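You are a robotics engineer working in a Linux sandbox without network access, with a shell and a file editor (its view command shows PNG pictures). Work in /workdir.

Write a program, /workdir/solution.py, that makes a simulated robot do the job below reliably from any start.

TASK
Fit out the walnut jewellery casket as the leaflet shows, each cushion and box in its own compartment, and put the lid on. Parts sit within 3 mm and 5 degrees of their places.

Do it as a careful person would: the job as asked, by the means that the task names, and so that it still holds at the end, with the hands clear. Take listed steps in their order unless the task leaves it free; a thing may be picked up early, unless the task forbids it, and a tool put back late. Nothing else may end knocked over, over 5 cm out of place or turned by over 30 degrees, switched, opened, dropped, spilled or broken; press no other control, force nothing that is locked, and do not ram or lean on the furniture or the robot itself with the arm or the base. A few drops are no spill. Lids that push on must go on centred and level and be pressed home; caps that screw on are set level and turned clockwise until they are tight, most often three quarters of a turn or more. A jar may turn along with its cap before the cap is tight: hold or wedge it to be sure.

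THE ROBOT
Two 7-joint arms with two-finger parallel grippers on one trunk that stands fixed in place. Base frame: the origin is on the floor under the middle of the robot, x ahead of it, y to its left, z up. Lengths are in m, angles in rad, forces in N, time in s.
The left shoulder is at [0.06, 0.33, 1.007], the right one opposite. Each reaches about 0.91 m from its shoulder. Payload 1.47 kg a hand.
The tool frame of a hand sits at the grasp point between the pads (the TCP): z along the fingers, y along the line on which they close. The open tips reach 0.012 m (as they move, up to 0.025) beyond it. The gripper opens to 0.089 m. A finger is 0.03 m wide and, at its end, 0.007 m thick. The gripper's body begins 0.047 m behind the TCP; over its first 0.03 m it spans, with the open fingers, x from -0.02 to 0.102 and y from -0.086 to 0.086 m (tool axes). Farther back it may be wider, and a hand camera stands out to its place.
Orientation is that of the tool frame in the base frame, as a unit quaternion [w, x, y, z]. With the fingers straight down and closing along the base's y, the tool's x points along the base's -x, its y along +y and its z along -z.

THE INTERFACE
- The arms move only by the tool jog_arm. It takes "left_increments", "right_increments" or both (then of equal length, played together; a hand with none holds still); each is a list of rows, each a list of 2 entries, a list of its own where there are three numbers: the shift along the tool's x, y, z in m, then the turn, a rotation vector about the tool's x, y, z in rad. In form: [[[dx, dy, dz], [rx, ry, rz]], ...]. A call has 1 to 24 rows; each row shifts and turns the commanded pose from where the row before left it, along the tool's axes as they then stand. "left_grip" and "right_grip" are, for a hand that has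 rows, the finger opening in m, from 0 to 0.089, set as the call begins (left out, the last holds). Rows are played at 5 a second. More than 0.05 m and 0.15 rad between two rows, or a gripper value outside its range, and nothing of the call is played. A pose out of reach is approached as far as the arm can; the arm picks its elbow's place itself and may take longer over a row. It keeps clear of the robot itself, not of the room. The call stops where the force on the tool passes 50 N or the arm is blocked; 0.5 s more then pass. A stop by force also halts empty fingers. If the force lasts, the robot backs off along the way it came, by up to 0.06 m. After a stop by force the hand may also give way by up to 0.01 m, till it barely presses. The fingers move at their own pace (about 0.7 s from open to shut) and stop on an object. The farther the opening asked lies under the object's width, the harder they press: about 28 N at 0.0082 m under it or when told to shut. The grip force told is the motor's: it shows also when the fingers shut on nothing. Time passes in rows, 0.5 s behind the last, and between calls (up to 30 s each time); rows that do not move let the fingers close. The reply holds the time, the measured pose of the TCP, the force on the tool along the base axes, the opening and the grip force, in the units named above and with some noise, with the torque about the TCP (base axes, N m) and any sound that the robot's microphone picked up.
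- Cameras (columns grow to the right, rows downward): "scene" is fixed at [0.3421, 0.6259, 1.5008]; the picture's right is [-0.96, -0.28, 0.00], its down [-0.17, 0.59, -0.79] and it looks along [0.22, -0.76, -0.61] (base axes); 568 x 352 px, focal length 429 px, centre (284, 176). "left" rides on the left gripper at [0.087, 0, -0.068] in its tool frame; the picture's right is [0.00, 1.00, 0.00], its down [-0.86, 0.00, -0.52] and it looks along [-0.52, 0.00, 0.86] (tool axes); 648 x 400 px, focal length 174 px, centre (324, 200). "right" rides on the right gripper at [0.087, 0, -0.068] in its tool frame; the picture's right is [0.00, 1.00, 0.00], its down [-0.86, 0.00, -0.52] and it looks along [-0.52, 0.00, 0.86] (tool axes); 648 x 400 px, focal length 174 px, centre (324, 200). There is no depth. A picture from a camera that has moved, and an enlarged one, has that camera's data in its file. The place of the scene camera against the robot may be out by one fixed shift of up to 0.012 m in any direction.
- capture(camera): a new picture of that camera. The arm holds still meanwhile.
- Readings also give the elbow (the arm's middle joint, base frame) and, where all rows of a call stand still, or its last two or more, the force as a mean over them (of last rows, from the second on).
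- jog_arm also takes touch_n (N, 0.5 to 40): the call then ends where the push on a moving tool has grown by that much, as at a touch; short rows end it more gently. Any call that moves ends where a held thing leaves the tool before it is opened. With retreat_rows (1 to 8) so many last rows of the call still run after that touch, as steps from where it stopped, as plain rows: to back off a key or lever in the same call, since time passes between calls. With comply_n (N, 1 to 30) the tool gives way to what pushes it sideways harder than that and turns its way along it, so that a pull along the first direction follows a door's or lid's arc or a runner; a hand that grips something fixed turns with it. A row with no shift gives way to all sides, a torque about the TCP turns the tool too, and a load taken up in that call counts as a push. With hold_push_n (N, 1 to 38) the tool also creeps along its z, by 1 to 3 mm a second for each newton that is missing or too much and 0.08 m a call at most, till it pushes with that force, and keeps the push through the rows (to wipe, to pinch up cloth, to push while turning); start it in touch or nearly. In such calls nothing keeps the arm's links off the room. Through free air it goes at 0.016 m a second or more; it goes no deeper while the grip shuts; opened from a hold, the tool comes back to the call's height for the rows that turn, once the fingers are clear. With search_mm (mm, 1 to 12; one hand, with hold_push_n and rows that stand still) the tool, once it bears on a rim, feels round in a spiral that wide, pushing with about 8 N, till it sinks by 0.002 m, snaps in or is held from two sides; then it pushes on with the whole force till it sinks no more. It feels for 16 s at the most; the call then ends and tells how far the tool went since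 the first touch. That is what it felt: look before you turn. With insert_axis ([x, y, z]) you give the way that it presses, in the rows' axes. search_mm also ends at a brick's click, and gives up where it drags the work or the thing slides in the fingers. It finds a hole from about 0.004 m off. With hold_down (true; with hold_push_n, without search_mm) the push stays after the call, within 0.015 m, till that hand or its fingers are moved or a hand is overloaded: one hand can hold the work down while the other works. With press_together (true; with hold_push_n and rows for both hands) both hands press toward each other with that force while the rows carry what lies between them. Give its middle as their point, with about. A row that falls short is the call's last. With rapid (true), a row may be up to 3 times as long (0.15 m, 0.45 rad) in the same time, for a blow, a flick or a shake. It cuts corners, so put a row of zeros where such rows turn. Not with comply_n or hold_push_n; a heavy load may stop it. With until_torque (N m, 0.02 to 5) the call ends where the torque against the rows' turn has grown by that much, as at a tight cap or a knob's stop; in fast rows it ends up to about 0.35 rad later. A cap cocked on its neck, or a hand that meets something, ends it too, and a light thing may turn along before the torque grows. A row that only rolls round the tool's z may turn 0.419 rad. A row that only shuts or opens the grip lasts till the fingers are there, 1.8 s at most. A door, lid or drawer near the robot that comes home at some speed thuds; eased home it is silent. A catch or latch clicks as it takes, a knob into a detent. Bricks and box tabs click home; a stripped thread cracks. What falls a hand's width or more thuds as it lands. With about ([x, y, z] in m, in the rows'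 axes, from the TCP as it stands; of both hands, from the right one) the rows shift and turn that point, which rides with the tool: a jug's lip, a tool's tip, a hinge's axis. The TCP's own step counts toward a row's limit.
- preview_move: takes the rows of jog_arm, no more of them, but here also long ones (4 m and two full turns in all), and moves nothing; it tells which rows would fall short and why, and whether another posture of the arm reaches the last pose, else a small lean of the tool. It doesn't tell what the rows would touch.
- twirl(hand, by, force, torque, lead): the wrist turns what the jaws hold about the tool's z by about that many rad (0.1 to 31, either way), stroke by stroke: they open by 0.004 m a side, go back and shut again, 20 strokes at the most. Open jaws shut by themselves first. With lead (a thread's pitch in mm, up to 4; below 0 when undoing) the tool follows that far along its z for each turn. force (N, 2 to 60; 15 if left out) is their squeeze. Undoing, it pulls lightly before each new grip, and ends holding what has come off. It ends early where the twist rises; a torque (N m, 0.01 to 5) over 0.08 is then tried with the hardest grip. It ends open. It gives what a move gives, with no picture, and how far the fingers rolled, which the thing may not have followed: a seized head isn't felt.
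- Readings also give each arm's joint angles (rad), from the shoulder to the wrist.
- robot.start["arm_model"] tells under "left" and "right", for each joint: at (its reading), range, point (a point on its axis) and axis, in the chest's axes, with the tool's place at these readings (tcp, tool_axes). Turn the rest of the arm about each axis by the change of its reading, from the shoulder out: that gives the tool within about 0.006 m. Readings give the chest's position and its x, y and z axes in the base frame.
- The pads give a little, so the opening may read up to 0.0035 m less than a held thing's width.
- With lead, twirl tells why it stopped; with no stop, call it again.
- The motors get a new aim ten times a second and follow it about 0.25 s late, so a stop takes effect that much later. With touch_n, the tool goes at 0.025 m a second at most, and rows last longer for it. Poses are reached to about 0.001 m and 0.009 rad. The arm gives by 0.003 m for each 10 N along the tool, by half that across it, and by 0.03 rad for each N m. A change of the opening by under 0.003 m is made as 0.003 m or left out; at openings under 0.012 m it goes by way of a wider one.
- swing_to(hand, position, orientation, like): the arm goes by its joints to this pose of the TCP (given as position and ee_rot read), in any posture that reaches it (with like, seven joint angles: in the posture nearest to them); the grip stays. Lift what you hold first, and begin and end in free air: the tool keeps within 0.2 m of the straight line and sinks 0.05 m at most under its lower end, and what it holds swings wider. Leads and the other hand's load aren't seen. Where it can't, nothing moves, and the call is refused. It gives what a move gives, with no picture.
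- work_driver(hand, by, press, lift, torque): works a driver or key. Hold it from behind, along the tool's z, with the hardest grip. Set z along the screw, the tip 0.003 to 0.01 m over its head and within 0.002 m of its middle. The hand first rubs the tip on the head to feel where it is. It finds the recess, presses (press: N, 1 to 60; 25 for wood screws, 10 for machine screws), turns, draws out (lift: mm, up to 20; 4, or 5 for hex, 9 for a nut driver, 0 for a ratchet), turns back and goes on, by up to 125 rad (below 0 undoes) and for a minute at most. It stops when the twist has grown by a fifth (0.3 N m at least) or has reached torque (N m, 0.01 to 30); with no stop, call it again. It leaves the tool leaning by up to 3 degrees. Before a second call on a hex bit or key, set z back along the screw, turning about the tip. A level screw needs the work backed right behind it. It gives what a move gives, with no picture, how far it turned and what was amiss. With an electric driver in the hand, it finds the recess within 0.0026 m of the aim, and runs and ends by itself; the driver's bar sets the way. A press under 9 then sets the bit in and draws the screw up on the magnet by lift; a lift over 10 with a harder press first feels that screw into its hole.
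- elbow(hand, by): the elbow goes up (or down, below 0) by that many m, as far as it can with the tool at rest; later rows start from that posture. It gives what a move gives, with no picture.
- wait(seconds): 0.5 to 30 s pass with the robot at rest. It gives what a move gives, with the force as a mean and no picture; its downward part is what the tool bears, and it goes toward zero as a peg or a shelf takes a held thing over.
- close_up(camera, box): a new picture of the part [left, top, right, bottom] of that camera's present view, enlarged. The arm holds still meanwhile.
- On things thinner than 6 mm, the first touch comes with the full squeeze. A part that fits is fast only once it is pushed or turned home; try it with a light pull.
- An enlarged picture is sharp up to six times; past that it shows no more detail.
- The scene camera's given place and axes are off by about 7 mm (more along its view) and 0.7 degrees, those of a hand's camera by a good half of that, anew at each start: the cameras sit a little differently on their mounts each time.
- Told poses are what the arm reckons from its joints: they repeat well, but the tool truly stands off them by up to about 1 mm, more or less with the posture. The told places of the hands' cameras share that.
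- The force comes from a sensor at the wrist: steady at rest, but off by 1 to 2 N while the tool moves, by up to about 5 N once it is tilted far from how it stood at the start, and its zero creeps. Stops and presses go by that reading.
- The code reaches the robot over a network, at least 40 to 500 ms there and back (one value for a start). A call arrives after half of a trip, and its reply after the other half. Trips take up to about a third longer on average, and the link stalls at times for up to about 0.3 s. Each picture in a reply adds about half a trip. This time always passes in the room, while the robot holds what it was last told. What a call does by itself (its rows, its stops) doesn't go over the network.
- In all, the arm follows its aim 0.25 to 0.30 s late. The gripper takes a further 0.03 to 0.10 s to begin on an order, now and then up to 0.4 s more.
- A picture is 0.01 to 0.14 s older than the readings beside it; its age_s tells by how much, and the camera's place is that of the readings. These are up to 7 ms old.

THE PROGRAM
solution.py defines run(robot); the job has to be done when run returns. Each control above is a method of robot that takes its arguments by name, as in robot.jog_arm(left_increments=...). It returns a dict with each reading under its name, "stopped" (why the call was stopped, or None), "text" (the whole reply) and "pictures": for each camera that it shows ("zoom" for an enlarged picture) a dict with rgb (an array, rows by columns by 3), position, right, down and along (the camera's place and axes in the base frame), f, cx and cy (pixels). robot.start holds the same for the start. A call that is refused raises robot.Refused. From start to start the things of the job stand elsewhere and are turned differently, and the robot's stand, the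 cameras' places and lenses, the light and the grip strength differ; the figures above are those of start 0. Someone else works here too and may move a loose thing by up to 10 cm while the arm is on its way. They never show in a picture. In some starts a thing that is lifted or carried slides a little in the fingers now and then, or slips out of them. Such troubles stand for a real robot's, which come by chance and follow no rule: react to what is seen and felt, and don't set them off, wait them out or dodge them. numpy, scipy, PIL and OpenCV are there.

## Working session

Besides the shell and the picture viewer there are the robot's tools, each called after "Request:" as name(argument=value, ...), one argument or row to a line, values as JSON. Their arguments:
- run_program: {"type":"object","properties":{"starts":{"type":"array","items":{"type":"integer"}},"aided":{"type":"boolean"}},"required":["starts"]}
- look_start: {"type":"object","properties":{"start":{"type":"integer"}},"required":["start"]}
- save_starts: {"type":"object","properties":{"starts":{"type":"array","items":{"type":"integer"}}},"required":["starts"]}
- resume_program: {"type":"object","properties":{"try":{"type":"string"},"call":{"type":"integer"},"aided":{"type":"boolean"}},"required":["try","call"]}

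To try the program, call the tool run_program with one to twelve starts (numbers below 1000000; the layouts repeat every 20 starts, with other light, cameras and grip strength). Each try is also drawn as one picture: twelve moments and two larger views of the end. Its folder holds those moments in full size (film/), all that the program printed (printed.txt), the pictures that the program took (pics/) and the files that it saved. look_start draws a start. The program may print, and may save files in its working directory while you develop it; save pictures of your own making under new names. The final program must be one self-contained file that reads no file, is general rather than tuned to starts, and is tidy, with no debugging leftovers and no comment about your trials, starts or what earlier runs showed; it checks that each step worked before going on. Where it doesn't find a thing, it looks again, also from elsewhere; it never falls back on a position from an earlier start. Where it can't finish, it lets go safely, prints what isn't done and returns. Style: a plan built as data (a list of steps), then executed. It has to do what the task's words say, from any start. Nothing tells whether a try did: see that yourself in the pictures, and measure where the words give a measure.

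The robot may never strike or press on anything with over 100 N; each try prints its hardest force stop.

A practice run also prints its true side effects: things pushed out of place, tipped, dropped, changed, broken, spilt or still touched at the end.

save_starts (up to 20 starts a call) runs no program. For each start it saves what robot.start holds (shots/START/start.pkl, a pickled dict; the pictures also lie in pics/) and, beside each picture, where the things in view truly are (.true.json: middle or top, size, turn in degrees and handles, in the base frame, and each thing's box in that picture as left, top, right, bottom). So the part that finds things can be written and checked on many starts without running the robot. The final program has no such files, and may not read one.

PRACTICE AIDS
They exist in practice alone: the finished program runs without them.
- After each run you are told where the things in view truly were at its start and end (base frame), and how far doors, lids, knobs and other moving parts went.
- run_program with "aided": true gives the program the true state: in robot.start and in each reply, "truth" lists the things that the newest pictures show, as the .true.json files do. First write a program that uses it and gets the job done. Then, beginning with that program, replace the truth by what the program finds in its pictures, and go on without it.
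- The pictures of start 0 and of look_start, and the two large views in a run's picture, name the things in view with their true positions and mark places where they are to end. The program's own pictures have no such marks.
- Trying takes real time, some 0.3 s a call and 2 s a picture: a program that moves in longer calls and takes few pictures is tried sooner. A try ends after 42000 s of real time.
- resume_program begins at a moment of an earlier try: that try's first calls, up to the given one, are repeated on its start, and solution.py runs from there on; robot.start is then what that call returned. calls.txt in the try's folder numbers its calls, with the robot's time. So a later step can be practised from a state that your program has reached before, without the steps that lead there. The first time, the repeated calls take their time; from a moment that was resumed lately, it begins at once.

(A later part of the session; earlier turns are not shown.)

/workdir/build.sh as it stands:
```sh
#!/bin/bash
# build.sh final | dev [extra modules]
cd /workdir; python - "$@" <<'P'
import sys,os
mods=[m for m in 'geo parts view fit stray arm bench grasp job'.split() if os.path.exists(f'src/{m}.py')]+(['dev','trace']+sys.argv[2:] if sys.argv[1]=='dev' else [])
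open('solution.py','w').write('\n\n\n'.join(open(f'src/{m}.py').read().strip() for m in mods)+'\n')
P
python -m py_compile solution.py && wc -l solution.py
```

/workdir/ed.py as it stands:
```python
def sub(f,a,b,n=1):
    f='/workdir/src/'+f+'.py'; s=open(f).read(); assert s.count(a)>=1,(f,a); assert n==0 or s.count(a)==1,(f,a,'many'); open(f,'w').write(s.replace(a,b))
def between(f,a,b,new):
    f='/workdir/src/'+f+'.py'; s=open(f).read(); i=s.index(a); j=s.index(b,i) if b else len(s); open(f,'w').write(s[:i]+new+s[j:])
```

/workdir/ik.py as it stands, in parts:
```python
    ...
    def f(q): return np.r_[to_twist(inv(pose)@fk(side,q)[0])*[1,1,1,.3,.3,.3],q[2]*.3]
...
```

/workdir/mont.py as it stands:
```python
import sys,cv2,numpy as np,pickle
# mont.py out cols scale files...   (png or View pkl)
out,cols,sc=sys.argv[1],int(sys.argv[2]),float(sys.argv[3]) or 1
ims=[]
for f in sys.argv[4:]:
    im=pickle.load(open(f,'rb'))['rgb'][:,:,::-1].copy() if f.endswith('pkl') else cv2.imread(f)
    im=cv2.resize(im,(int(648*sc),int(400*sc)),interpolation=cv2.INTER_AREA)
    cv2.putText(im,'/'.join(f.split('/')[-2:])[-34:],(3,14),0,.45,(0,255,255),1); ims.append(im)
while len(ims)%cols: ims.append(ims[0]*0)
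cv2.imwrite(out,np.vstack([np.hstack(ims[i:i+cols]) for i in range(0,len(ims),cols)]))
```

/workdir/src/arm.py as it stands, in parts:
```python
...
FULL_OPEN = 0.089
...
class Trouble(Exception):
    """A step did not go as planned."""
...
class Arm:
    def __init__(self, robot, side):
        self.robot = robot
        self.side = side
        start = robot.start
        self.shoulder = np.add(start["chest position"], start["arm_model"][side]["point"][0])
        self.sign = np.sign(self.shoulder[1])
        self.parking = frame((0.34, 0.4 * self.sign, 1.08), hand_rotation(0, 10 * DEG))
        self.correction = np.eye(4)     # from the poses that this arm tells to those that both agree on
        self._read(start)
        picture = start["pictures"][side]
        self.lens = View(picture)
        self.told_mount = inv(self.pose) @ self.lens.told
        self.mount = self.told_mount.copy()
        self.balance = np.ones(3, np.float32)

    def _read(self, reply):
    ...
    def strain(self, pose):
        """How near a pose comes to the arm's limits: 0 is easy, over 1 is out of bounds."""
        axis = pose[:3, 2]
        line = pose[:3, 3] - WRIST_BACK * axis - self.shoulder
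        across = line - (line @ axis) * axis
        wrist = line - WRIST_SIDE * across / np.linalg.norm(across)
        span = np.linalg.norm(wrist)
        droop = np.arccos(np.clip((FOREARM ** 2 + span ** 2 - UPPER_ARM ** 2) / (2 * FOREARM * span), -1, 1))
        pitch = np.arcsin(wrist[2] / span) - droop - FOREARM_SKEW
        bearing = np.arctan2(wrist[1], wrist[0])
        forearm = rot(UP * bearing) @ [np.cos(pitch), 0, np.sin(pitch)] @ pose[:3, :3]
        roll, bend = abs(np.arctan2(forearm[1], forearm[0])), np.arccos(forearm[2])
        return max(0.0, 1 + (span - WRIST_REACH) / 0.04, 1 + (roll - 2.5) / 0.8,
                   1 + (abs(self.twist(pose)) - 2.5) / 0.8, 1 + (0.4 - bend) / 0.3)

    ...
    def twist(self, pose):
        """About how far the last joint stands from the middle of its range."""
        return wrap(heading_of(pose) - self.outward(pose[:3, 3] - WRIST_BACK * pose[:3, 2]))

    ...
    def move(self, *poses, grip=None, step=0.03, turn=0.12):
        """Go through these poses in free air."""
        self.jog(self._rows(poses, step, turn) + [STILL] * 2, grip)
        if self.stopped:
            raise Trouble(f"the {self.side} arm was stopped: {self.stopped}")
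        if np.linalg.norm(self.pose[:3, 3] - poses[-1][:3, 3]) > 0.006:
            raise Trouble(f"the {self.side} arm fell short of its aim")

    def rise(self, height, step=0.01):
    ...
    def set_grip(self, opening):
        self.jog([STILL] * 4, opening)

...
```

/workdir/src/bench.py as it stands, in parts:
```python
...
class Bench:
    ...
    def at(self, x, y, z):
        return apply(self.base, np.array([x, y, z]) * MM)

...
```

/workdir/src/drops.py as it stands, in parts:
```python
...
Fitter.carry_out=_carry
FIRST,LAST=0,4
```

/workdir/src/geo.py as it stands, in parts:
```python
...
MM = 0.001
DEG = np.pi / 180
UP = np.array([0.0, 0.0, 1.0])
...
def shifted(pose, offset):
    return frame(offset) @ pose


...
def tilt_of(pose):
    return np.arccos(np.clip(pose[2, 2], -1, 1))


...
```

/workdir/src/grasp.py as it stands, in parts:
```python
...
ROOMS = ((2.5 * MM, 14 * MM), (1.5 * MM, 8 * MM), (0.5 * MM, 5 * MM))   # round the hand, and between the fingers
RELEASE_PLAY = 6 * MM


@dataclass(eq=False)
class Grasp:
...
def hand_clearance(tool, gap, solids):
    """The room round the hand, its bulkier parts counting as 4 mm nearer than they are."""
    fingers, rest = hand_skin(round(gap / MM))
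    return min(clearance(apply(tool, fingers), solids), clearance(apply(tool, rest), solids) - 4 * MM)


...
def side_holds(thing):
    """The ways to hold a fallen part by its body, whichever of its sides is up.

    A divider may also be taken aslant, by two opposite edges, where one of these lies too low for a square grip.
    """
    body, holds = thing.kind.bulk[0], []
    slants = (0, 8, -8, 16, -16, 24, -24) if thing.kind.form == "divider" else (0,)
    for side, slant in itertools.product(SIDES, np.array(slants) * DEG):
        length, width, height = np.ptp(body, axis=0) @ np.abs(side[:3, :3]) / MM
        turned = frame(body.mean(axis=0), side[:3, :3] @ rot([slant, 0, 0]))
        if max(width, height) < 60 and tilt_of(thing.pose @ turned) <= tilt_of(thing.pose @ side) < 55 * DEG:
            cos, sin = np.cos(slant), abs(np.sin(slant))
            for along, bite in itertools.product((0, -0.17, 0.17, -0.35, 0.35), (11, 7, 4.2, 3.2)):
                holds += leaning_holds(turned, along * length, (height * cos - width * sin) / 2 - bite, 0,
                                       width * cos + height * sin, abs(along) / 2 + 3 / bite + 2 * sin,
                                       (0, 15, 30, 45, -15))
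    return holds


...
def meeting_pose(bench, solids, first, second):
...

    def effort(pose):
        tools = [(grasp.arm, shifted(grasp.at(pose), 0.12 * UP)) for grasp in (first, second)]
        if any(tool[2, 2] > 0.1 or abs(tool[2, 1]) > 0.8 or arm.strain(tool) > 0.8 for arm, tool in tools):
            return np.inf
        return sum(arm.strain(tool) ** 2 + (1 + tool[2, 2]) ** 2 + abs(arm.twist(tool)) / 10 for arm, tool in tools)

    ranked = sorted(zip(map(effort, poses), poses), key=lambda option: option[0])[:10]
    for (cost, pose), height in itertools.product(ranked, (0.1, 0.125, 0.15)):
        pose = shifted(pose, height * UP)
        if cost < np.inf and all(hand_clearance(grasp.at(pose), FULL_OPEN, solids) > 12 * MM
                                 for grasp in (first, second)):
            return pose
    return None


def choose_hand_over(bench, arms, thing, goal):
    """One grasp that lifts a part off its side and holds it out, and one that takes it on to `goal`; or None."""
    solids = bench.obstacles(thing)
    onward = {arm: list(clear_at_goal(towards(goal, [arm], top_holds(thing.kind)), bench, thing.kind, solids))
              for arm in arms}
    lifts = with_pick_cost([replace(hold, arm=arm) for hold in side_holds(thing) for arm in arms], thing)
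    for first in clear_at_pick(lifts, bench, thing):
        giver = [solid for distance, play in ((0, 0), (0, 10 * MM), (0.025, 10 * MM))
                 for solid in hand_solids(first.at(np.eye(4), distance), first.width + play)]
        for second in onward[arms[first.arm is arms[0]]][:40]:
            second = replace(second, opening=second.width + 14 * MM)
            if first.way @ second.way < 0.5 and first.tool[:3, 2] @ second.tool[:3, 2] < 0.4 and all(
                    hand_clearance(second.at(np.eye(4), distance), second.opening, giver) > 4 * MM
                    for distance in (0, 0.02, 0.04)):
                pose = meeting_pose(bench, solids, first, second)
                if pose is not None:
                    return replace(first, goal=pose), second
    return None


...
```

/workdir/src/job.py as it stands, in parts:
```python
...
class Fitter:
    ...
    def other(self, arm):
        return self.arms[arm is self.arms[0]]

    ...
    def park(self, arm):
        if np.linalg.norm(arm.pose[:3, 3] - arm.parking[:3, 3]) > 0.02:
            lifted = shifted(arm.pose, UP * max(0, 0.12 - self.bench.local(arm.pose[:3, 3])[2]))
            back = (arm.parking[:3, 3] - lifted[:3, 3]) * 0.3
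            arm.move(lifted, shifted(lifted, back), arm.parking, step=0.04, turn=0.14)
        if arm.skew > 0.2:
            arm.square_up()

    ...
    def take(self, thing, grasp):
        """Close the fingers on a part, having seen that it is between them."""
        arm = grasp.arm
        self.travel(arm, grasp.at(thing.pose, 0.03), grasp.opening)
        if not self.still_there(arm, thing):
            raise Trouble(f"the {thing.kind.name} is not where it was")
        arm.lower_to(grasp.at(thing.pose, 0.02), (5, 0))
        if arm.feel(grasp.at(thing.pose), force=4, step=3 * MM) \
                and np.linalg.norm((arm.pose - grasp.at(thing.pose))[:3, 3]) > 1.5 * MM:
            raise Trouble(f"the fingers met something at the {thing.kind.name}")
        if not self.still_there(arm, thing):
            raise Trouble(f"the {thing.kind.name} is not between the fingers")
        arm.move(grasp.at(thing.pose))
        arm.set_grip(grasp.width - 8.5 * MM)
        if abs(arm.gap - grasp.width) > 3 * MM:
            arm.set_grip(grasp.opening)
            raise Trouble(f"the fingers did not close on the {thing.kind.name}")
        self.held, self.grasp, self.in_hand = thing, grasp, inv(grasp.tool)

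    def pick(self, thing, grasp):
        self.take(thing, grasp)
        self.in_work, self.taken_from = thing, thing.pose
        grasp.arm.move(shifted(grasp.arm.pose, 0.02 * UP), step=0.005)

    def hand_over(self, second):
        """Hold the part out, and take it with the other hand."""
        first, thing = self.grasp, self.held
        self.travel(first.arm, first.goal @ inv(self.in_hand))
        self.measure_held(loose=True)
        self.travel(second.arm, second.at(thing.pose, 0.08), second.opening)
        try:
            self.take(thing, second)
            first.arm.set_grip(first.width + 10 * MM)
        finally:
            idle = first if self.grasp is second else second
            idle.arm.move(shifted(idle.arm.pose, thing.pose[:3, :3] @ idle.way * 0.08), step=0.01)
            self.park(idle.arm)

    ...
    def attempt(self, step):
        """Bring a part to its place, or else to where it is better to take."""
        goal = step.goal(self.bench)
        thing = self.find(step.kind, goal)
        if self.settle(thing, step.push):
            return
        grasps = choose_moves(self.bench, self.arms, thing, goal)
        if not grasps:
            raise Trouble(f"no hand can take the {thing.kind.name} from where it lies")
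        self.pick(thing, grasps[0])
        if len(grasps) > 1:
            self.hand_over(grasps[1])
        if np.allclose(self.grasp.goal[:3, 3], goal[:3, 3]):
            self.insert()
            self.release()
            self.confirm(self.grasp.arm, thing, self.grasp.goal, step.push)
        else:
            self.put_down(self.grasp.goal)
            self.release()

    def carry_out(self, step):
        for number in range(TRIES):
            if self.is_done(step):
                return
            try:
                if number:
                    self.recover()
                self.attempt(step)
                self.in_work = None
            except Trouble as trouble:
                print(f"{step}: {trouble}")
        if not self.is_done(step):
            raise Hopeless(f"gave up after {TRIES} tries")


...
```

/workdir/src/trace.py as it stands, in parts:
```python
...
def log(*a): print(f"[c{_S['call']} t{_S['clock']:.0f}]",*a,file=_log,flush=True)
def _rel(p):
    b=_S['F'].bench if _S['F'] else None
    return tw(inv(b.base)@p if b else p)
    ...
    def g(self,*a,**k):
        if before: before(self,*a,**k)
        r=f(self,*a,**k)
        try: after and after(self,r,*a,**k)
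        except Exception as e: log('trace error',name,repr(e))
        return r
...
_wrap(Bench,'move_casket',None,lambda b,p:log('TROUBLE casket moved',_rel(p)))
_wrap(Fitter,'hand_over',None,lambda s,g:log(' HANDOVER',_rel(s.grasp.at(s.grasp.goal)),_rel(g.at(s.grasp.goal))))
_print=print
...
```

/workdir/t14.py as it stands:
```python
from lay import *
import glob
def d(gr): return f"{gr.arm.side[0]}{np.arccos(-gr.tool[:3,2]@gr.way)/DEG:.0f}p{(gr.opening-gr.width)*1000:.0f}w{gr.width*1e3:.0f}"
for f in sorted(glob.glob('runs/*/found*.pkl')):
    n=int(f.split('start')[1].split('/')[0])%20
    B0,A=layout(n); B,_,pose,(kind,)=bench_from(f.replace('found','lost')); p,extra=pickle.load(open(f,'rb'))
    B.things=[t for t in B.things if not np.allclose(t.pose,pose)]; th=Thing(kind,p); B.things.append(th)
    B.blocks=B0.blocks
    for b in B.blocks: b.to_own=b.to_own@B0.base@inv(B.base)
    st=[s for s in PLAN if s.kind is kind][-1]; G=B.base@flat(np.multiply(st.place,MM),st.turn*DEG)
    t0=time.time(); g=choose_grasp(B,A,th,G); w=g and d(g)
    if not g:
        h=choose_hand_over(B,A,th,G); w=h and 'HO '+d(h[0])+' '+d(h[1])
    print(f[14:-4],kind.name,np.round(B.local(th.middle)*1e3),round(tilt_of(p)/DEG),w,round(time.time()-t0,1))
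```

```bash
cd /workdir && R=runs/019_start130; python mont.py v/a.png 3 0.8 $R/f173.jpg $R/f174.jpg $R/f175.jpg $R/f176.jpg $R/f177.jpg $R/f178.jpg; grep -A9 "c564.*pick" $R/log.txt | cut -c1-160; cat src/stray.py
```

```text
[c564 t1318]  pick short divider[-54, -123, 29, 147, -44, -11] right at [44.0, 12.0, -12.0] head 180 lean 15 w 0.01676982658048701 0.0308 drop 0.0
[c565 t1328]    q right [0.2, 0.8, 0.5, 1.2, -0.6, 1.2, 1.4]
[c566 t1328]     fit [177]  q0.87 s1.00 [-0.12, -0.04, 0.49, -0.01, 0.25, 0.18]
[c569 t1334]   feel False left [0.38, 0.97, 0.29] F [-0.4, 0.0, 0.4] T [0.0, -0.05, 0.02]
[c570 t1334]     fit [178]  q0.86 s0.97 [-0.26, 0.09, 0.34, 0.01, 0.04, 0.01]
[c573 t1340] TROUBLE the fingers did not close on the short divider
[c575 t1345]    q right [-0.1, -0.2, 0.6, 2.5, -0.1, 0.4, 0.4]
[c577 t1348]    q right [-0.1, 0.2, 0.8, 2.1, -0.6, 0.6, 0.9]
[c579 t1351]    q right [-0.1, 0.4, 0.7, 1.8, -0.7, 0.7, 0.9]
[c581 t1354]    q right [-0.3, 0.2, 0.7, 2.1, -0.5, 0.5, 0.7]
# --------------------------------------------------------------------------
# Finding a part that has fallen, and so may lie in any way
# --------------------------------------------------------------------------

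VOXEL = 3 * MM
BEARINGS = 16
LEAST_EDGES = {"divider": 0.57, "cushion": 0.25, "box": 0.35, "lid": 0.55}


def bearing_of(normals):
    return np.int32(np.rint(np.arctan2(normals[..., 1], normals[..., 0]) * BEARINGS / (2 * np.pi))) % BEARINGS


def edge_distances(view, patch, bench):
    """For each bearing of an outward normal, how many pixels it is to an edge that no known thing explains."""
    tones = np.log(cv2.GaussianBlur(view.rgb, (0, 0), 1.0) + 20) @ np.float32(patch.tones).T
    edges = np.zeros((BEARINGS, *tones.shape[:2]), bool)
    for tone in tones.transpose(2, 0, 1):
        down, right = np.gradient(-tone * 1000 / patch.contrast)
        ridge = cv2.Canny(np.int16(right), np.int16(down), 300, 500, L2gradient=True) > 0
        bearing = np.arctan2(down, right) * BEARINGS / (2 * np.pi)
        edges |= ridge & (np.abs(wrap(bearing - np.arange(BEARINGS)[:, None, None], BEARINGS)) < 1)
    explained = np.zeros(edges.shape, np.uint8)
    for thing in [bench.casket, *bench.things]:
        for known in thing.kind.patches:
            points, normals, shown = outline(view, known, thing.pose, bench.parts(thing))
            for pixel, bearing in zip(view.project(apply(thing.pose, points[shown])), bearing_of(normals[shown])):
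                for near in (-1, 0, 1):
                    cv2.circle(explained[(bearing + near) % BEARINGS], np.rint(pixel).astype(int).tolist(), 3, 1, -1)
    edges &= explained == 0
    return np.minimum([cv2.distanceTransform(np.uint8(~layer), cv2.DIST_L2, 3) for layer in edges], 100)


class Hunt:
    """Tries very many poses of a part, taken as a plain block, against several pictures."""

    def __init__(self, views, kind, bench, space):
        self.views, self.base, screens = views, bench.base, bench.screens()
        self.random = np.random.default_rng(0)
        self.middle, self.half = kind.bulk[0].mean(axis=0), np.ptp(kind.bulk[0], axis=0) / 2
        self.core = np.float32(kind.core - self.middle)
        self.low = space.min(axis=0)
        lines = [np.arange(low, high, VOXEL) for low, high in zip(self.low, space.max(axis=0))]
        grid = apply(self.base, np.stack(np.meshgrid(*lines, indexing="ij"), axis=-1))
        self.sight = np.array([[view.shows(layer.reshape(-1, 3), screens) for layer in grid]
                               for view in views]).reshape(-1, *grid.shape[:3])
        likeness = np.array([kind.colour.likeness(view.colours(grid.reshape(len(grid), -1, 3)))
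                             for view in views]).reshape(self.sight.shape)
        self.hull = ((likeness * self.sight).sum(axis=0) + 0.1) / (self.sight.sum(axis=0) + 0.2)
        for solid in screens + bench.ground():
            self.hull[solid.distance(grid) < -0.5 * MM] = -0.5
        self.edges = [edge_distances(view, kind.patches[0], bench) for view in views]

    def _cells(self, points):
        cells = np.int32((points - np.float32(self.low)) / VOXEL + 0.5)
        return np.ravel_multi_index(np.moveaxis(cells, -1, 0), self.hull.shape, mode="clip")

    def colour_score(self, places, turns):
        return self.hull.take(self._cells(self.core @ turns.swapaxes(1, 2) + places[:, None])).mean(axis=1)

    def edge_score(self, places, turns, blur):
        """The share of the block's outline that has an edge within about `blur` pixels."""
        axes = np.eye(3, dtype=np.float32)
        run, first, second = np.array([(axes[i], a * axes[i - 1], b * axes[i - 2])
                                       for i in range(3) for a in (-1, 1) for b in (-1, 1)]).swapaxes(0, 1)
        counts = np.clip(run @ self.half / (7 * MM), 1, 7).astype(int)
        owner = np.repeat(np.arange(12), counts)
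        shares = np.concatenate([(2 * np.arange(count) + 1) / count - 1 for count in counts])
        own = np.float32(((first + second)[owner] + run[owner] * shares[:, None]) * self.half)
        points = own @ turns.swapaxes(1, 2) + places[:, None]
        cells = self._cells(points)
        found = tried = 0
        for view, sight, edges in zip(self.views, self.sight, self.edges):
            camera = np.float32(inv(self.base) @ view.pose)
            eye = (camera[:3, 3] - places)[:, None] @ turns
            ray = eye - np.float32((first + second) * self.half)
            rim = (ray * first).sum(axis=2) * (ray * second).sum(axis=2) < 0
            normal = np.cross(ray, run)
            normal = normal * (normal * (first + second)).sum(axis=2, keepdims=True)
            bearing = bearing_of(normal @ turns.swapaxes(1, 2) @ camera[:3, :3])
            column, row = np.moveaxis(np.int32(view.pixels((points - camera[:3, 3]) @ camera[:3, :3]) + 0.5), -1, 0)
            away = edges.take(np.ravel_multi_index((bearing[:, owner], row, column), edges.shape, "clip"))
            counted = rim[:, owner] & sight.take(cells)
            found = found + (counted / (1 + (away / blur) ** 2)).sum(axis=1)
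            tried = tried + counted.sum(axis=1)
        return found / (tried + 8)

    def throw(self, count):
        """Random poses where the colour fits; most are nearly square to the table, as resting things are."""
        spots = np.argwhere(self.hull > 0.6) * VOXEL + self.low
        sides = Rotation.create_group("O")
        tilts = self.random.normal(size=(count, 3)) * self.random.choice([0.03, 0.15, 0.5], (count, 1))
        turns = (Rotation.from_rotvec(self.random.uniform(0, 2 * np.pi, (count, 1)) * UP)
                 * Rotation.from_rotvec(tilts) * sides[self.random.integers(len(sides), size=count)]).as_matrix()
        inner = self.random.choice(self.core, count)[:, :, None]
        return np.float32(self.random.choice(spots, count) - (turns @ inner)[:, :, 0]), np.float32(turns)

    def likeliest(self, count):
        """Sift random poses, then let ever fewer of them climb in ever smaller steps."""
        def best(places, turns, scores, number):
            order = np.argsort(-scores)[:number]
            return places[order], turns[order], scores[order]

        def score(places, turns, blur):
            return self.colour_score(places, turns) + 2 * self.edge_score(places, turns, blur)

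        if (self.hull > 0.6).sum() < 30:
            return []
        batches = []
        for _ in range(20):
            places, turns = self.throw(40000)
            places, turns, _ = best(places, turns, self.colour_score(places, turns), 4000)
            batches.append(best(places, turns, score(places, turns, 8), 100))
        places, turns, scores = map(np.concatenate, zip(*batches))
        levers = np.hypot(np.roll(self.half, 1), np.roll(self.half, 2))
        for blur, stride, number in ((7, 3, 1000), (5, 2.5, 500), (4, 2, 300), (3, 1.5, 200), (2, 1, 200)):
            scores = score(places, turns, blur)
            for _ in range(20):
                steps = self.random.standard_t(2, (2, len(places), 3)) * self.random.integers(2, size=(2, len(places), 3))
                steps *= stride * MM
                trial = (np.float32(places + (turns @ steps[0][:, :, None])[:, :, 0]),
                         np.float32(turns @ rot(steps[1] / levers)))
                fresh = score(*trial, blur)
                better = fresh > scores
                places[better], turns[better], scores[better] = trial[0][better], trial[1][better], fresh[better]
            places, turns, scores = best(places, turns, scores, number)
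        poses = []
        for place, turn in zip(places, turns):
            if all(np.linalg.norm(place - other[:3, 3]) > 6 * MM for other in poses):
                poses.append(frame(place, rot(rotvec(turn))))
        return [self.base @ pose for pose in poses[:count]]


def mark_score(views, kind, pose, screens):
    """Above 0 if a part's marks show where they should at this pose, below 0 if it is plain there."""
    lines = apply(pose, (np.array(kind.marks)[:, None] + np.outer(np.arange(-6, 7), (1, 0, 0))) * MM)
    total = 0
    for view in views:
        if kind.form == "divider" or (inv(pose) @ view.pose)[2, 3] > 0.07:
            contrast = np.ptp(np.log(view.colours(lines) + 20), axis=1).max(axis=1)
            shown = view.shows(lines[:, 0], screens) & view.shows(lines[:, -1], screens)
            total += np.mean(shown * (np.minimum(contrast, 0.5) - 0.15))
    return total / len(views)


def find_stray(views, kind, bench, space, hints=()):
    """The pose of a part that the bench does not list, in `space` of the casket's frame; or None."""
    hunt, screens, options = Hunt(views, kind, bench, space), bench.screens(), []
    roughs = hunt.likeliest(4) + [hint @ frame(hunt.middle) for hint in hints]
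    for rough, roll in itertools.product(roughs, (0, np.pi)):
        pose = rough @ frame(rotation=rot([roll, 0, 0])) @ frame(-hunt.middle)
        fit = fit_outline(views, kind.patches, pose, (6, 6, 6, 10, 10, 10), screens, (6, 4, 2.5, 1.5, 1, 0.7), rough)
        local = np.float32([inv(bench.base) @ fit.pose @ frame(hunt.middle)])
        colour = hunt.colour_score(local[:, :3, 3], local[:, :3, :3])[0]
        edges = hunt.edge_score(local[:, :3, 3], local[:, :3, :3], 2)[0]
        marks = mark_score(views, kind, fit.pose, screens)
        plain = kind.form == "divider" and marks < 0.02
        if fit.quality > 0.45 and colour > 0.45 and edges > LEAST_EDGES[kind.form] and not plain:
            options.append((fit.quality + colour + edges + 2 * marks, fit.pose))
    return max(options, key=lambda option: option[0])[1] if options else None
```

View /workdir/v/a.png

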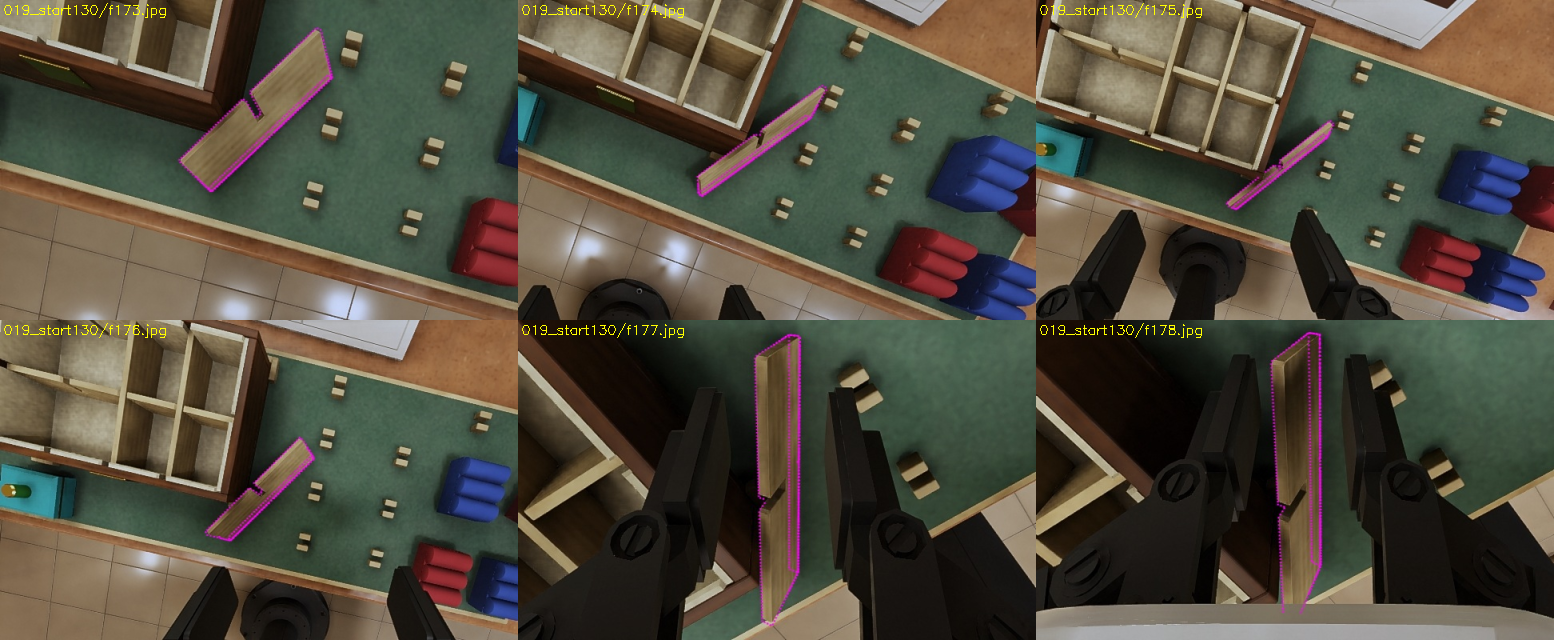

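```bash
cd /workdir && export OMP_NUM_THREADS=1 OPENBLAS_NUM_THREADS=1 && python - <<'E'
from ed import *
sub('grasp','''        if max(width, height) < 60 and tilt_of(thing.pose @ turned) <= tilt_of(thing.pose @ side) < 55 * DEG:''',
'''        if max(width, height) < 60 and (width > height or not slant) \\
                and tilt_of(thing.pose @ turned) <= tilt_of(thing.pose @ side) < 55 * DEG:''')
between('grasp','    def effort(pose):','def choose_hand_over','''    def effort(pose):
        tools = [(grasp.arm, grasp.at(pose, distance)) for grasp in (first, second) for distance in (0, STAND_OFF)]
        if any(tool[2, 2] > 0.1 or abs(tool[2, 1]) > 0.8 or arm.strain(tool) > 0.75 for arm, tool in tools):
            return np.inf
        return sum(arm.strain(tool) ** 2 + (1 + tool[2, 2]) ** 2 + abs(arm.twist(tool)) / 10 for arm, tool in tools)

    poses.sort(key=lambda pose: effort(shifted(pose, 0.125 * UP)))
    for pose, height in itertools.product(poses[:10], (0.1, 0.125, 0.15)):
        pose = shifted(pose, height * UP)
        if effort(pose) < np.inf and all(hand_clearance(grasp.at(pose), FULL_OPEN, solids) > 12 * MM
                                         for grasp in (first, second)):
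            return pose
    return None


''')
sub('grasp','RELEASE_PLAY = 6 * MM\n','RELEASE_PLAY = 6 * MM\nSTAND_OFF = 0.08        # how far from a part that is handed over each hand comes in and backs out\n')
sub('job','second.at(thing.pose, 0.08)','second.at(thing.pose, STAND_OFF)')
sub('job','idle.way * 0.08','idle.way * STAND_OFF')
sub('arm','''        self._read(start)
''','''        self.mishaps = []               # poses at which the step in work has failed
        self._read(start)
''')
sub('arm','''        return max(0.0, 1 + (span''','''        failed_here = any(np.abs((pose - mishap) * (1, 1, 1, 5)).max() < 0.13 for mishap in self.mishaps)
        return max(float(failed_here), 1 + (span''')
sub('arm','''> 0.006:
''','''> 0.006:
            self.mishaps.append(poses[-1])
''')
sub('job','''            raise Trouble(f"the fingers met''','''            arm.mishaps.append(grasp.at(thing.pose, 0.03))
            raise Trouble(f"the fingers met''')
sub('job','''            arm.set_grip(grasp.opening)
''','''            arm.set_grip(grasp.opening)
            arm.mishaps.append(grasp.at(thing.pose, 0.03))
''')
sub('job','''        self.pick(thing, grasps[0])
        if len(grasps) > 1:
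            self.hand_over(grasps[1])
''','''        if len(grasps) > 1:
            self.hand_over(thing, *grasps)
        else:
            self.pick(thing, *grasps)
''')
sub('job','''    def hand_over(self, second):
        """Hold the part out, and take it with the other hand."""
        first, thing = self.grasp, self.held
''','''    def hand_over(self, thing, first, second):
        """Pick a part up with one hand, hold it out, and take it with the other."""
        for arm in self.arms:
            self.park(arm)
        self.pick(thing, first)
''')
sub('job','''    def carry_out(self, step):
''','''    def carry_out(self, step):
        for arm in self.arms:
            arm.mishaps.clear()
''')
sub('trace',"lambda s,g:log(' HANDOVER',_rel(s.grasp.at(s.grasp.goal)),_rel(g.at(s.grasp.goal)))","lambda s,t,f,g:log(' HANDOVER',_rel(f.at(f.goal)),_rel(g.at(f.goal)))")
sub('drops','FIRST,LAST=0,4','FIRST,LAST=4,12')
E
python t14.py; ./build.sh dev drops
```

```text
10/found203 lid [-70. 209.   6.] 1 l10p14w22 0.0
108/found108 red cushion [  67. -343.   24.] 17 r20p14w43 0.0
104/found081 blue cushion [  13. -150.   14.] 3 r0p14w56 0.0
104/found089 blue cushion [-31. -76.  21.] 1 None 3.9
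104/found097 red cushion [-16. -73.  50.] 0 l10p14w43 0.0
104/found108 teal box [-68.  66.  54.] 0 l0p14w13 0.0
104/found116 yellow box [ 30. -25.  15.] 3 l10p8w13 0.3
104/found124 white box [22. 41. 46.] 1 l10p14w13 0.0
104/found132 lid [ 4. 78. 57.] 11 l10p14w22 0.0
105/found037 short divider [  13. -220.   15.] 1 r27p14w5 0.0
105/found045 short divider [ -40. -150.   33.] 66 HO r15p14w30 l27p14w5 0.4
105/found053 blue cushion [ -59. -338.   38.] 33 r20p14w43 0.0
105/found061 yellow box [-88. 136.  10.] 1 l20p14w13 0.0
105/found069 lid [ 12. 250.   7.] 0 l10p14w22 0.0
107/found025 long divider [ 0. -8. 40.] 11 l0p14w5 0.0
107/found033 short divider [-112. -207.    8.] 115 HO rnanp14w29 l0p14w5 0.6
107/found041 short divider [ -42. -220.   14.] 0 l0p14w5 0.0
107/found049 blue cushion [ -79. -271.   22.] 9 r10p14w56 0.0
107/found057 yellow box [ 20. -22.  16.] 1 l0p14w13 0.0
107/found065 lid [  9. 249.   7.] 0 l0p14w22 0.0
109/found349 blue cushion [ 38. -99.  59.] 1 r0p14w43 0.0
109/found357 blue cushion [-16. -31.  20.] 179 HO r0p14w43 l10p14w43 0.2
109/found373 red cushion [-50. -70.  56.] 17 r0p14w43 0.0
109/found381 teal box [-63.  83.  54.] 0 l0p14w13 0.1
109/found389 yellow box [ 30. -18.  31.] 45 HO r0p14w43 l10p14w13 0.8
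109/found397 white box [-26. 158.  24.] 0 l10p14w13 0.1
109/found405 lid [ 5. 51. 55.] 4 l10p14w22 0.0
111/found025 long divider [  65. -256.   14.] 1 r0p14w5 0.0
111/found033 short divider [ -42. -220.   14.] 0 r10p14w5 0.0
111/found041 short divider [   1. -151.   28.] 80 HO r15p14w30 l0p14w5 0.3
111/found049 blue cushion [-30. -75.  20.] 3 None 2.8
111/found057 yellow box [-123.  172.   10.] 1 r10p14w13 0.0
111/found065 lid [ 0. -0. 45.] 0 r10p14w22 0.0
123/found127 yellow box [-120.  164.   10.] 1 l0p14w13 0.2
126/found047 short divider [ -97. -222.   15.] 1 l10p14w5 0.0
126/found079 blue cushion [  20. -155.   19.] 16 l10p14w56 0.0
2024 solution.py/workdir/t14.py:3: RuntimeWarning: invalid value encountered in arccos
  def d(gr): return f"{gr.arm.side[0]}{np.arccos(-gr.tool[:3,2]@gr.way)/DEG:.0f}p{(gr.opening-gr.width)*1000:.0f}w{gr.width*1e3:.0f}"
```

Request:
run_program(
  starts=[143,144,145,146],
)

```text
start 143: the program ran to its end; ended at 1846 s after 1004 calls; force stops 0; side effects: none; picture: runs/020_start143/film.png
truly, at the start (base frame, m): long divider middle [0.699, -0.142, 0.855], turned -84.0 degrees; short divider middle [0.643, -0.112, 0.855], turned -84.0 degrees; short divider middle [0.588, -0.118, 0.855], turned -84.0 degrees; short divider middle [0.534, -0.124, 0.855], turned -84.0 degrees; ring cushion middle [0.545, -0.228, 0.855], turned -84.0 degrees; ring cushion middle [0.642, -0.29, 0.855], turned -84.0 degrees; ring cushion middle [0.506, -0.016, 0.855], turned 19.0 degrees; ring cushion middle [0.552, -0.3, 0.855], turned -84.0 degrees; enamel earring box middle [0.471, 0.355, 0.855], turned -74.0 degrees; enamel earring box middle [0.472, 0.257, 0.855], turned -9.0 degrees; enamel earring box middle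 [0.476, 0.173, 0.855], turned 16.0 degrees; glazed casket lid middle [0.591, 0.36, 0.858], turned -84.0 degrees; walnut jewellery casket middle [0.607, 0.105, 0.862], turned -84.0 degrees; casket work board middle [0.586, 0.073, 0.838], turned -84.0 degrees; rose face cloth middle [0.656, -0.542, 0.831], its own corners [[0.78, -0.665, 0.831], [0.781, -0.426, 0.831], [0.539, -0.423, 0.831], [0.539, -0.662, 0.831]], 100% lying open; wide middle drawer middle [0.578, 0.268, 0.724], slid to 0.0 (shut 0.0, open 0.24)
truly, at the end (base frame, m): long divider middle [0.609, 0.105, 0.861], turned -84.0 degrees; short divider middle [0.604, 0.155, 0.861], turned -174.0 degrees; short divider middle [0.609, 0.105, 0.861], turned -174.0 degrees; short divider middle [0.614, 0.055, 0.861], turned -174.0 degrees; ring cushion middle [0.632, 0.183, 0.861], turned -84.0 degrees; ring cushion middle [0.569, 0.176, 0.861], turned -84.0 degrees; ring cushion middle [0.585, 0.027, 0.861], turned 96.0 degrees; ring cushion middle [0.647, 0.033, 0.861], turned -83.0 degrees; enamel earring box middle [0.637, 0.132, 0.861], turned 96.0 degrees; enamel earring box middle [0.642, 0.083, 0.861], turned -84.0 degrees; enamel earring box middle [0.575, 0.126, 0.861], turned -84.0 degrees; glazed casket lid middle [0.609, 0.104, 0.896], turned 96.0 degrees; rose face cloth middle [0.656, -0.542, 0.831], its own corners [[0.78, -0.665, 0.831], [0.781, -0.426, 0.831], [0.539, -0.423, 0.831], [0.539, -0.662, 0.831]], 100% lying open; wide middle drawer middle [0.578, 0.268, 0.724], slid to 0.0 (shut 0.0, open 0.24)
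truly, parts that move: wide middle drawer slides from 0 (shut) to 240 (open) mm: 0 at the start, 0 to 0 on the way, 0 at the end; hair dryer switch turns from 0 (shut) to 50 (open) degrees: -0 at the start, -0 to -0 on the way, -0 at the end; curling wand switch turns from 0 (shut) to 50 (open) degrees: -0 at the start, -0 to -0 on the way, -0 at the end; roller drawer slides from 0 (shut) to 240 (open) mm: 0 at the start, 0 to 0 on the way, 0 at the end
blue cushion, back right: DROP at 0.92
blue cushion, front right: DROP at 0.99
red cushion, back left: DROP at 0.51
red cushion, front left: DROP at 0.86
teal box, front, second from the left: DROP at 0.39
yellow box, back, third from the left: DROP at 0.65
white box, back, second from the left: DROP at 0.42
lid, on the rim: DROP at 0.79
lid, on the rim: the lid does not sit in its place
lid, on the rim: the lid does not sit in its place
lid, on the rim: the lid does not sit in its place
lid, on the rim: the lid does not sit in its place
lid, on the rim: the lid does not sit in its place
lid, on the rim: the lid does not sit in its place
lid, on the rim: the lid does not sit in its place
Stopped: gave up after 8 tries. Not done: lid, on the rim

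start 144: the program ran to its end; ended at 1312 s after 745 calls; force stops 0; side effects: casket pot1 on the floor; picture: runs/020_start144/film.png
truly, at the start (base frame, m): long divider middle [0.743, -0.179, 0.846], turned -84.0 degrees; short divider middle [0.687, -0.15, 0.846], turned -84.0 degrees; short divider middle [0.633, -0.155, 0.846], turned -84.0 degrees; short divider middle [0.578, -0.161, 0.846], turned -84.0 degrees; ring cushion middle [0.589, -0.266, 0.846], turned -84.0 degrees; ring cushion middle [0.708, -0.353, 0.846], turned -15.0 degrees; ring cushion middle [0.542, -0.058, 0.846], turned 74.0 degrees; ring cushion middle [0.633, -0.355, 0.846], turned 83.0 degrees; enamel earring box middle [0.507, 0.333, 0.846], turned -95.0 degrees; enamel earring box middle [0.525, 0.251, 0.846], turned 6.0 degrees; enamel earring box middle [0.517, 0.184, 0.846], turned -93.0 degrees; glazed casket lid middle [0.636, 0.322, 0.849], turned -84.0 degrees; rose face cloth middle [0.7, -0.579, 0.822], its own corners [[0.823, -0.703, 0.822], [0.825, -0.464, 0.822], [0.583, -0.46, 0.822], [0.582, -0.699, 0.822]], 100% lying open
truly, at the end (base frame, m): long divider middle [0.652, 0.068, 0.852], turned -84.0 degrees; short divider middle [0.657, 0.019, 0.852], turned -174.0 degrees; short divider middle [0.647, 0.118, 0.852], turned -174.0 degrees; short divider middle [0.652, 0.068, 0.852], turned -174.0 degrees; ring cushion middle [0.612, 0.14, 0.852], turned 96.0 degrees; ring cushion middle [0.675, 0.146, 0.852], turned -84.0 degrees; ring cushion middle [0.69, -0.003, 0.852], turned 95.0 degrees; ring cushion middle [0.628, -0.01, 0.852], turned 97.0 degrees; enamel earring box middle [0.507, 0.333, 0.846], turned -95.0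 degrees; enamel earring box middle [0.599, 0.417, 0.014], turned 11.0 degrees; enamel earring box middle [0.619, 0.09, 0.852], turned -84.0 degrees; glazed casket lid middle [0.636, 0.322, 0.849], turned -84.0 degrees
truly, parts that move: wide middle drawer slides from 0 (shut) to 240 (open) mm: 0 at the start, 0 to 0 on the way, 0 at the end; curling wand switch turns from 0 (shut) to 50 (open) degrees: -0 at the start, -0 to -0 on the way, -0 at the end; roller drawer slides from 0 (shut) to 240 (open) mm: 0 at the start, 0 to 0 on the way, 0 at the end
blue cushion, back right: DROP at 0.16
blue cushion, front right: DROP at 0.27
red cushion, back left: DROP at 0.13
red cushion, front left: DROP at 0.85
red cushion, front left: the red cushion does not show in the fingers
teal box, front, second from the left: DROP at 0.90
yellow box, back, third from the left: DROP at 0.38
Stopped: no yellow box was found. Not done: yellow box, back, third from the left; white box, back,

start 145: the program ran to its end; ended at 850 s after 449 calls; force stops 0; side effects: none; picture: runs/020_start145/film.png
truly, at the start (base frame, m): long divider middle [0.744, -0.211, 0.849], turned -95.0 degrees; short divider middle [0.696, -0.171, 0.849], turned -95.0 degrees; short divider middle [0.641, -0.166, 0.849], turned -95.0 degrees; short divider middle [0.586, -0.161, 0.849], turned -95.0 degrees; ring cushion middle [0.577, -0.266, 0.849], turned -95.0 degrees; ring cushion middle [0.679, -0.388, 0.847], turned 39.0 degrees; ring cushion middle [0.666, -0.274, 0.849], turned -95.0 degrees; ring cushion middle [0.594, -0.343, 0.849], turned -95.0 degrees; enamel earring box middle [0.62, 0.386, 0.85], turned 4.0 degrees; enamel earring box middle [0.597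, 0.298, 0.85], turned 160.0 degrees; enamel earring box middle [0.585, 0.05, 0.85], turned 10.0 degrees; glazed casket lid middle [0.736, 0.302, 0.852], turned -95.0 degrees
truly, at the end (base frame, m): long divider middle [0.702, 0.049, 0.856], turned -95.0 degrees; short divider middle [0.702, 0.049, 0.855], turned 175.0 degrees; short divider middle [0.707, 0.099, 0.855], turned 175.0 degrees; short divider middle [0.698, -0.001, 0.855], turned 175.0 degrees; ring cushion middle [0.577, -0.266, 0.849], turned -95.0 degrees; ring cushion middle [0.679, -0.389, 0.847], turned 39.0 degrees; ring cushion middle [0.666, -0.021, 0.877], turned 85.0 degrees; ring cushion middle [0.726, -0.029, 0.855], turned -95.0 degrees; enamel earring box middle [0.62, 0.386, 0.85], turned 4.0 degrees; enamel earring box middle [0.597, 0.298, 0.85], turned 160.0 degrees; enamel earring box middle [0.585, 0.05, 0.85], turned 10.0 degrees; glazed casket lid middle [0.736, 0.302, 0.852], turned -95.0 degrees; rose face cloth middle [0.626, -0.595, 0.825], its own corners [[0.724, -0.74, 0.825], [0.77, -0.506, 0.825], [0.534, -0.456, 0.825], [0.487, -0.691, 0.825]], 100% lying open
truly, parts that move: wide middle drawer slides from 0 (shut) to 240 (open) mm: 0 at the start, 0 to 0 on the way, 0 at the end; curling wand switch turns from 0 (shut) to 50 (open) degrees: -0 at the start, -0 to -0 on the way, -0 at the end; roller drawer slides from 0 (shut) to 240 (open) mm: 0 at the start, 0 to 0 on the way, 0 at the end
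blue cushion, back right: DROP at 0.88
blue cushion, front right: DROP at 0.59
Stopped: no blue cushion was found. Not done: blue cushion, front right; red cushion, back left; red

start 146: the program ran to its end; ended at 1571 s after 876 calls; force stops 0; side effects: none; picture: runs/020_start146/film.png
truly, at the start (base frame, m): long divider middle [0.716, -0.125, 0.856], turned -85.0 degrees; short divider middle [0.661, -0.095, 0.856], turned -85.0 degrees; short divider middle [0.607, -0.1, 0.856], turned -85.0 degrees; short divider middle [0.552, -0.105, 0.856], turned -85.0 degrees; ring cushion middle [0.561, -0.21, 0.856], turned -85.0 degrees; ring cushion middle [0.733, -0.297, 0.856], turned 110.0 degrees; ring cushion middle [0.768, -0.179, 0.849], turned -178.0 degrees; ring cushion middle [0.645, -0.28, 0.856], turned -165.0 degrees; enamel earring box middle [0.483, 0.493, 0.852], turned -77.0 degrees; enamel earring box middle [0.503, 0.307, 0.856], turned 5.0 degrees; enamel earring box middle [0.512, 0.213, 0.856], turned 5.0 degrees; glazed casket lid middle [0.616, 0.378, 0.859], turned -85.0 degrees; walnut jewellery casket middle [0.628, 0.123, 0.863], turned -85.0 degrees; casket work board middle [0.606, 0.091, 0.839], turned -85.0 degrees
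truly, at the end (base frame, m): long divider middle [0.629, 0.123, 0.862], turned -85.0 degrees; short divider middle [0.634, 0.073, 0.862], turned -175.0 degrees; short divider middle [0.624, 0.173, 0.862], turned -175.0 degrees; ring cushion middle [0.653, 0.2, 0.862], turned -85.0 degrees; ring cushion middle [0.591, 0.195, 0.862], turned 94.0 degrees; ring cushion middle [0.605, 0.045, 0.862], turned 95.0 degrees; ring cushion middle [0.667, 0.052, 0.862], turned 96.0 degrees; enamel earring box middle [0.658, 0.151, 0.862], turned 95.0 degrees; enamel earring box middle [0.662, 0.1, 0.862], turned -85.0 degrees; enamel earring box middle [0.596, 0.145, 0.862], turned -84.0 degrees; glazed casket lid middle [0.629, 0.123, 0.897], turned -85.0 degrees; rose face cloth middle [0.669, -0.525, 0.832], its own corners [[0.791, -0.649, 0.832], [0.795, -0.41, 0.832], [0.554, -0.404, 0.832], [0.55, -0.643, 0.832]], 100% lying open
truly, parts that move: wide middle drawer slides from 0 (shut) to 240 (open) mm: 0 at the start, 0 to 0 on the way, 0 at the end; curling wand switch turns from 0 (shut) to 50 (open) degrees: -0 at the start, -0 to -0 on the way, -0 at the end; roller drawer slides from 0 (shut) to 240 (open) mm: 0 at the start, 0 to 0 on the way, 0 at the end; clip drawer slides from 0 (shut) to 240 (open) mm: 0 at the start, 0 to 0 on the way, 0 at the end
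short divider, left slots: the left arm was stopped: stopped in row 5 (left hand): the held thing le
blue cushion, back right: DROP at 0.94
blue cushion, back right: the fingers did not close on the blue cushion
blue cushion, back right: the fingers did not close on the blue cushion
blue cushion, back right: the fingers did not close on the blue cushion
blue cushion, front right: DROP at 0.91
red cushion, back left: DROP at 0.12
red cushion, front left: DROP at 0.61
teal box, front, second from the left: DROP at 0.58
yellow box, back, third from the left: DROP at 0.58
white box, back, second from the left: DROP at 0.60
lid, on the rim: DROP at 0.99
The casket is fitted out and its lid is on.
```

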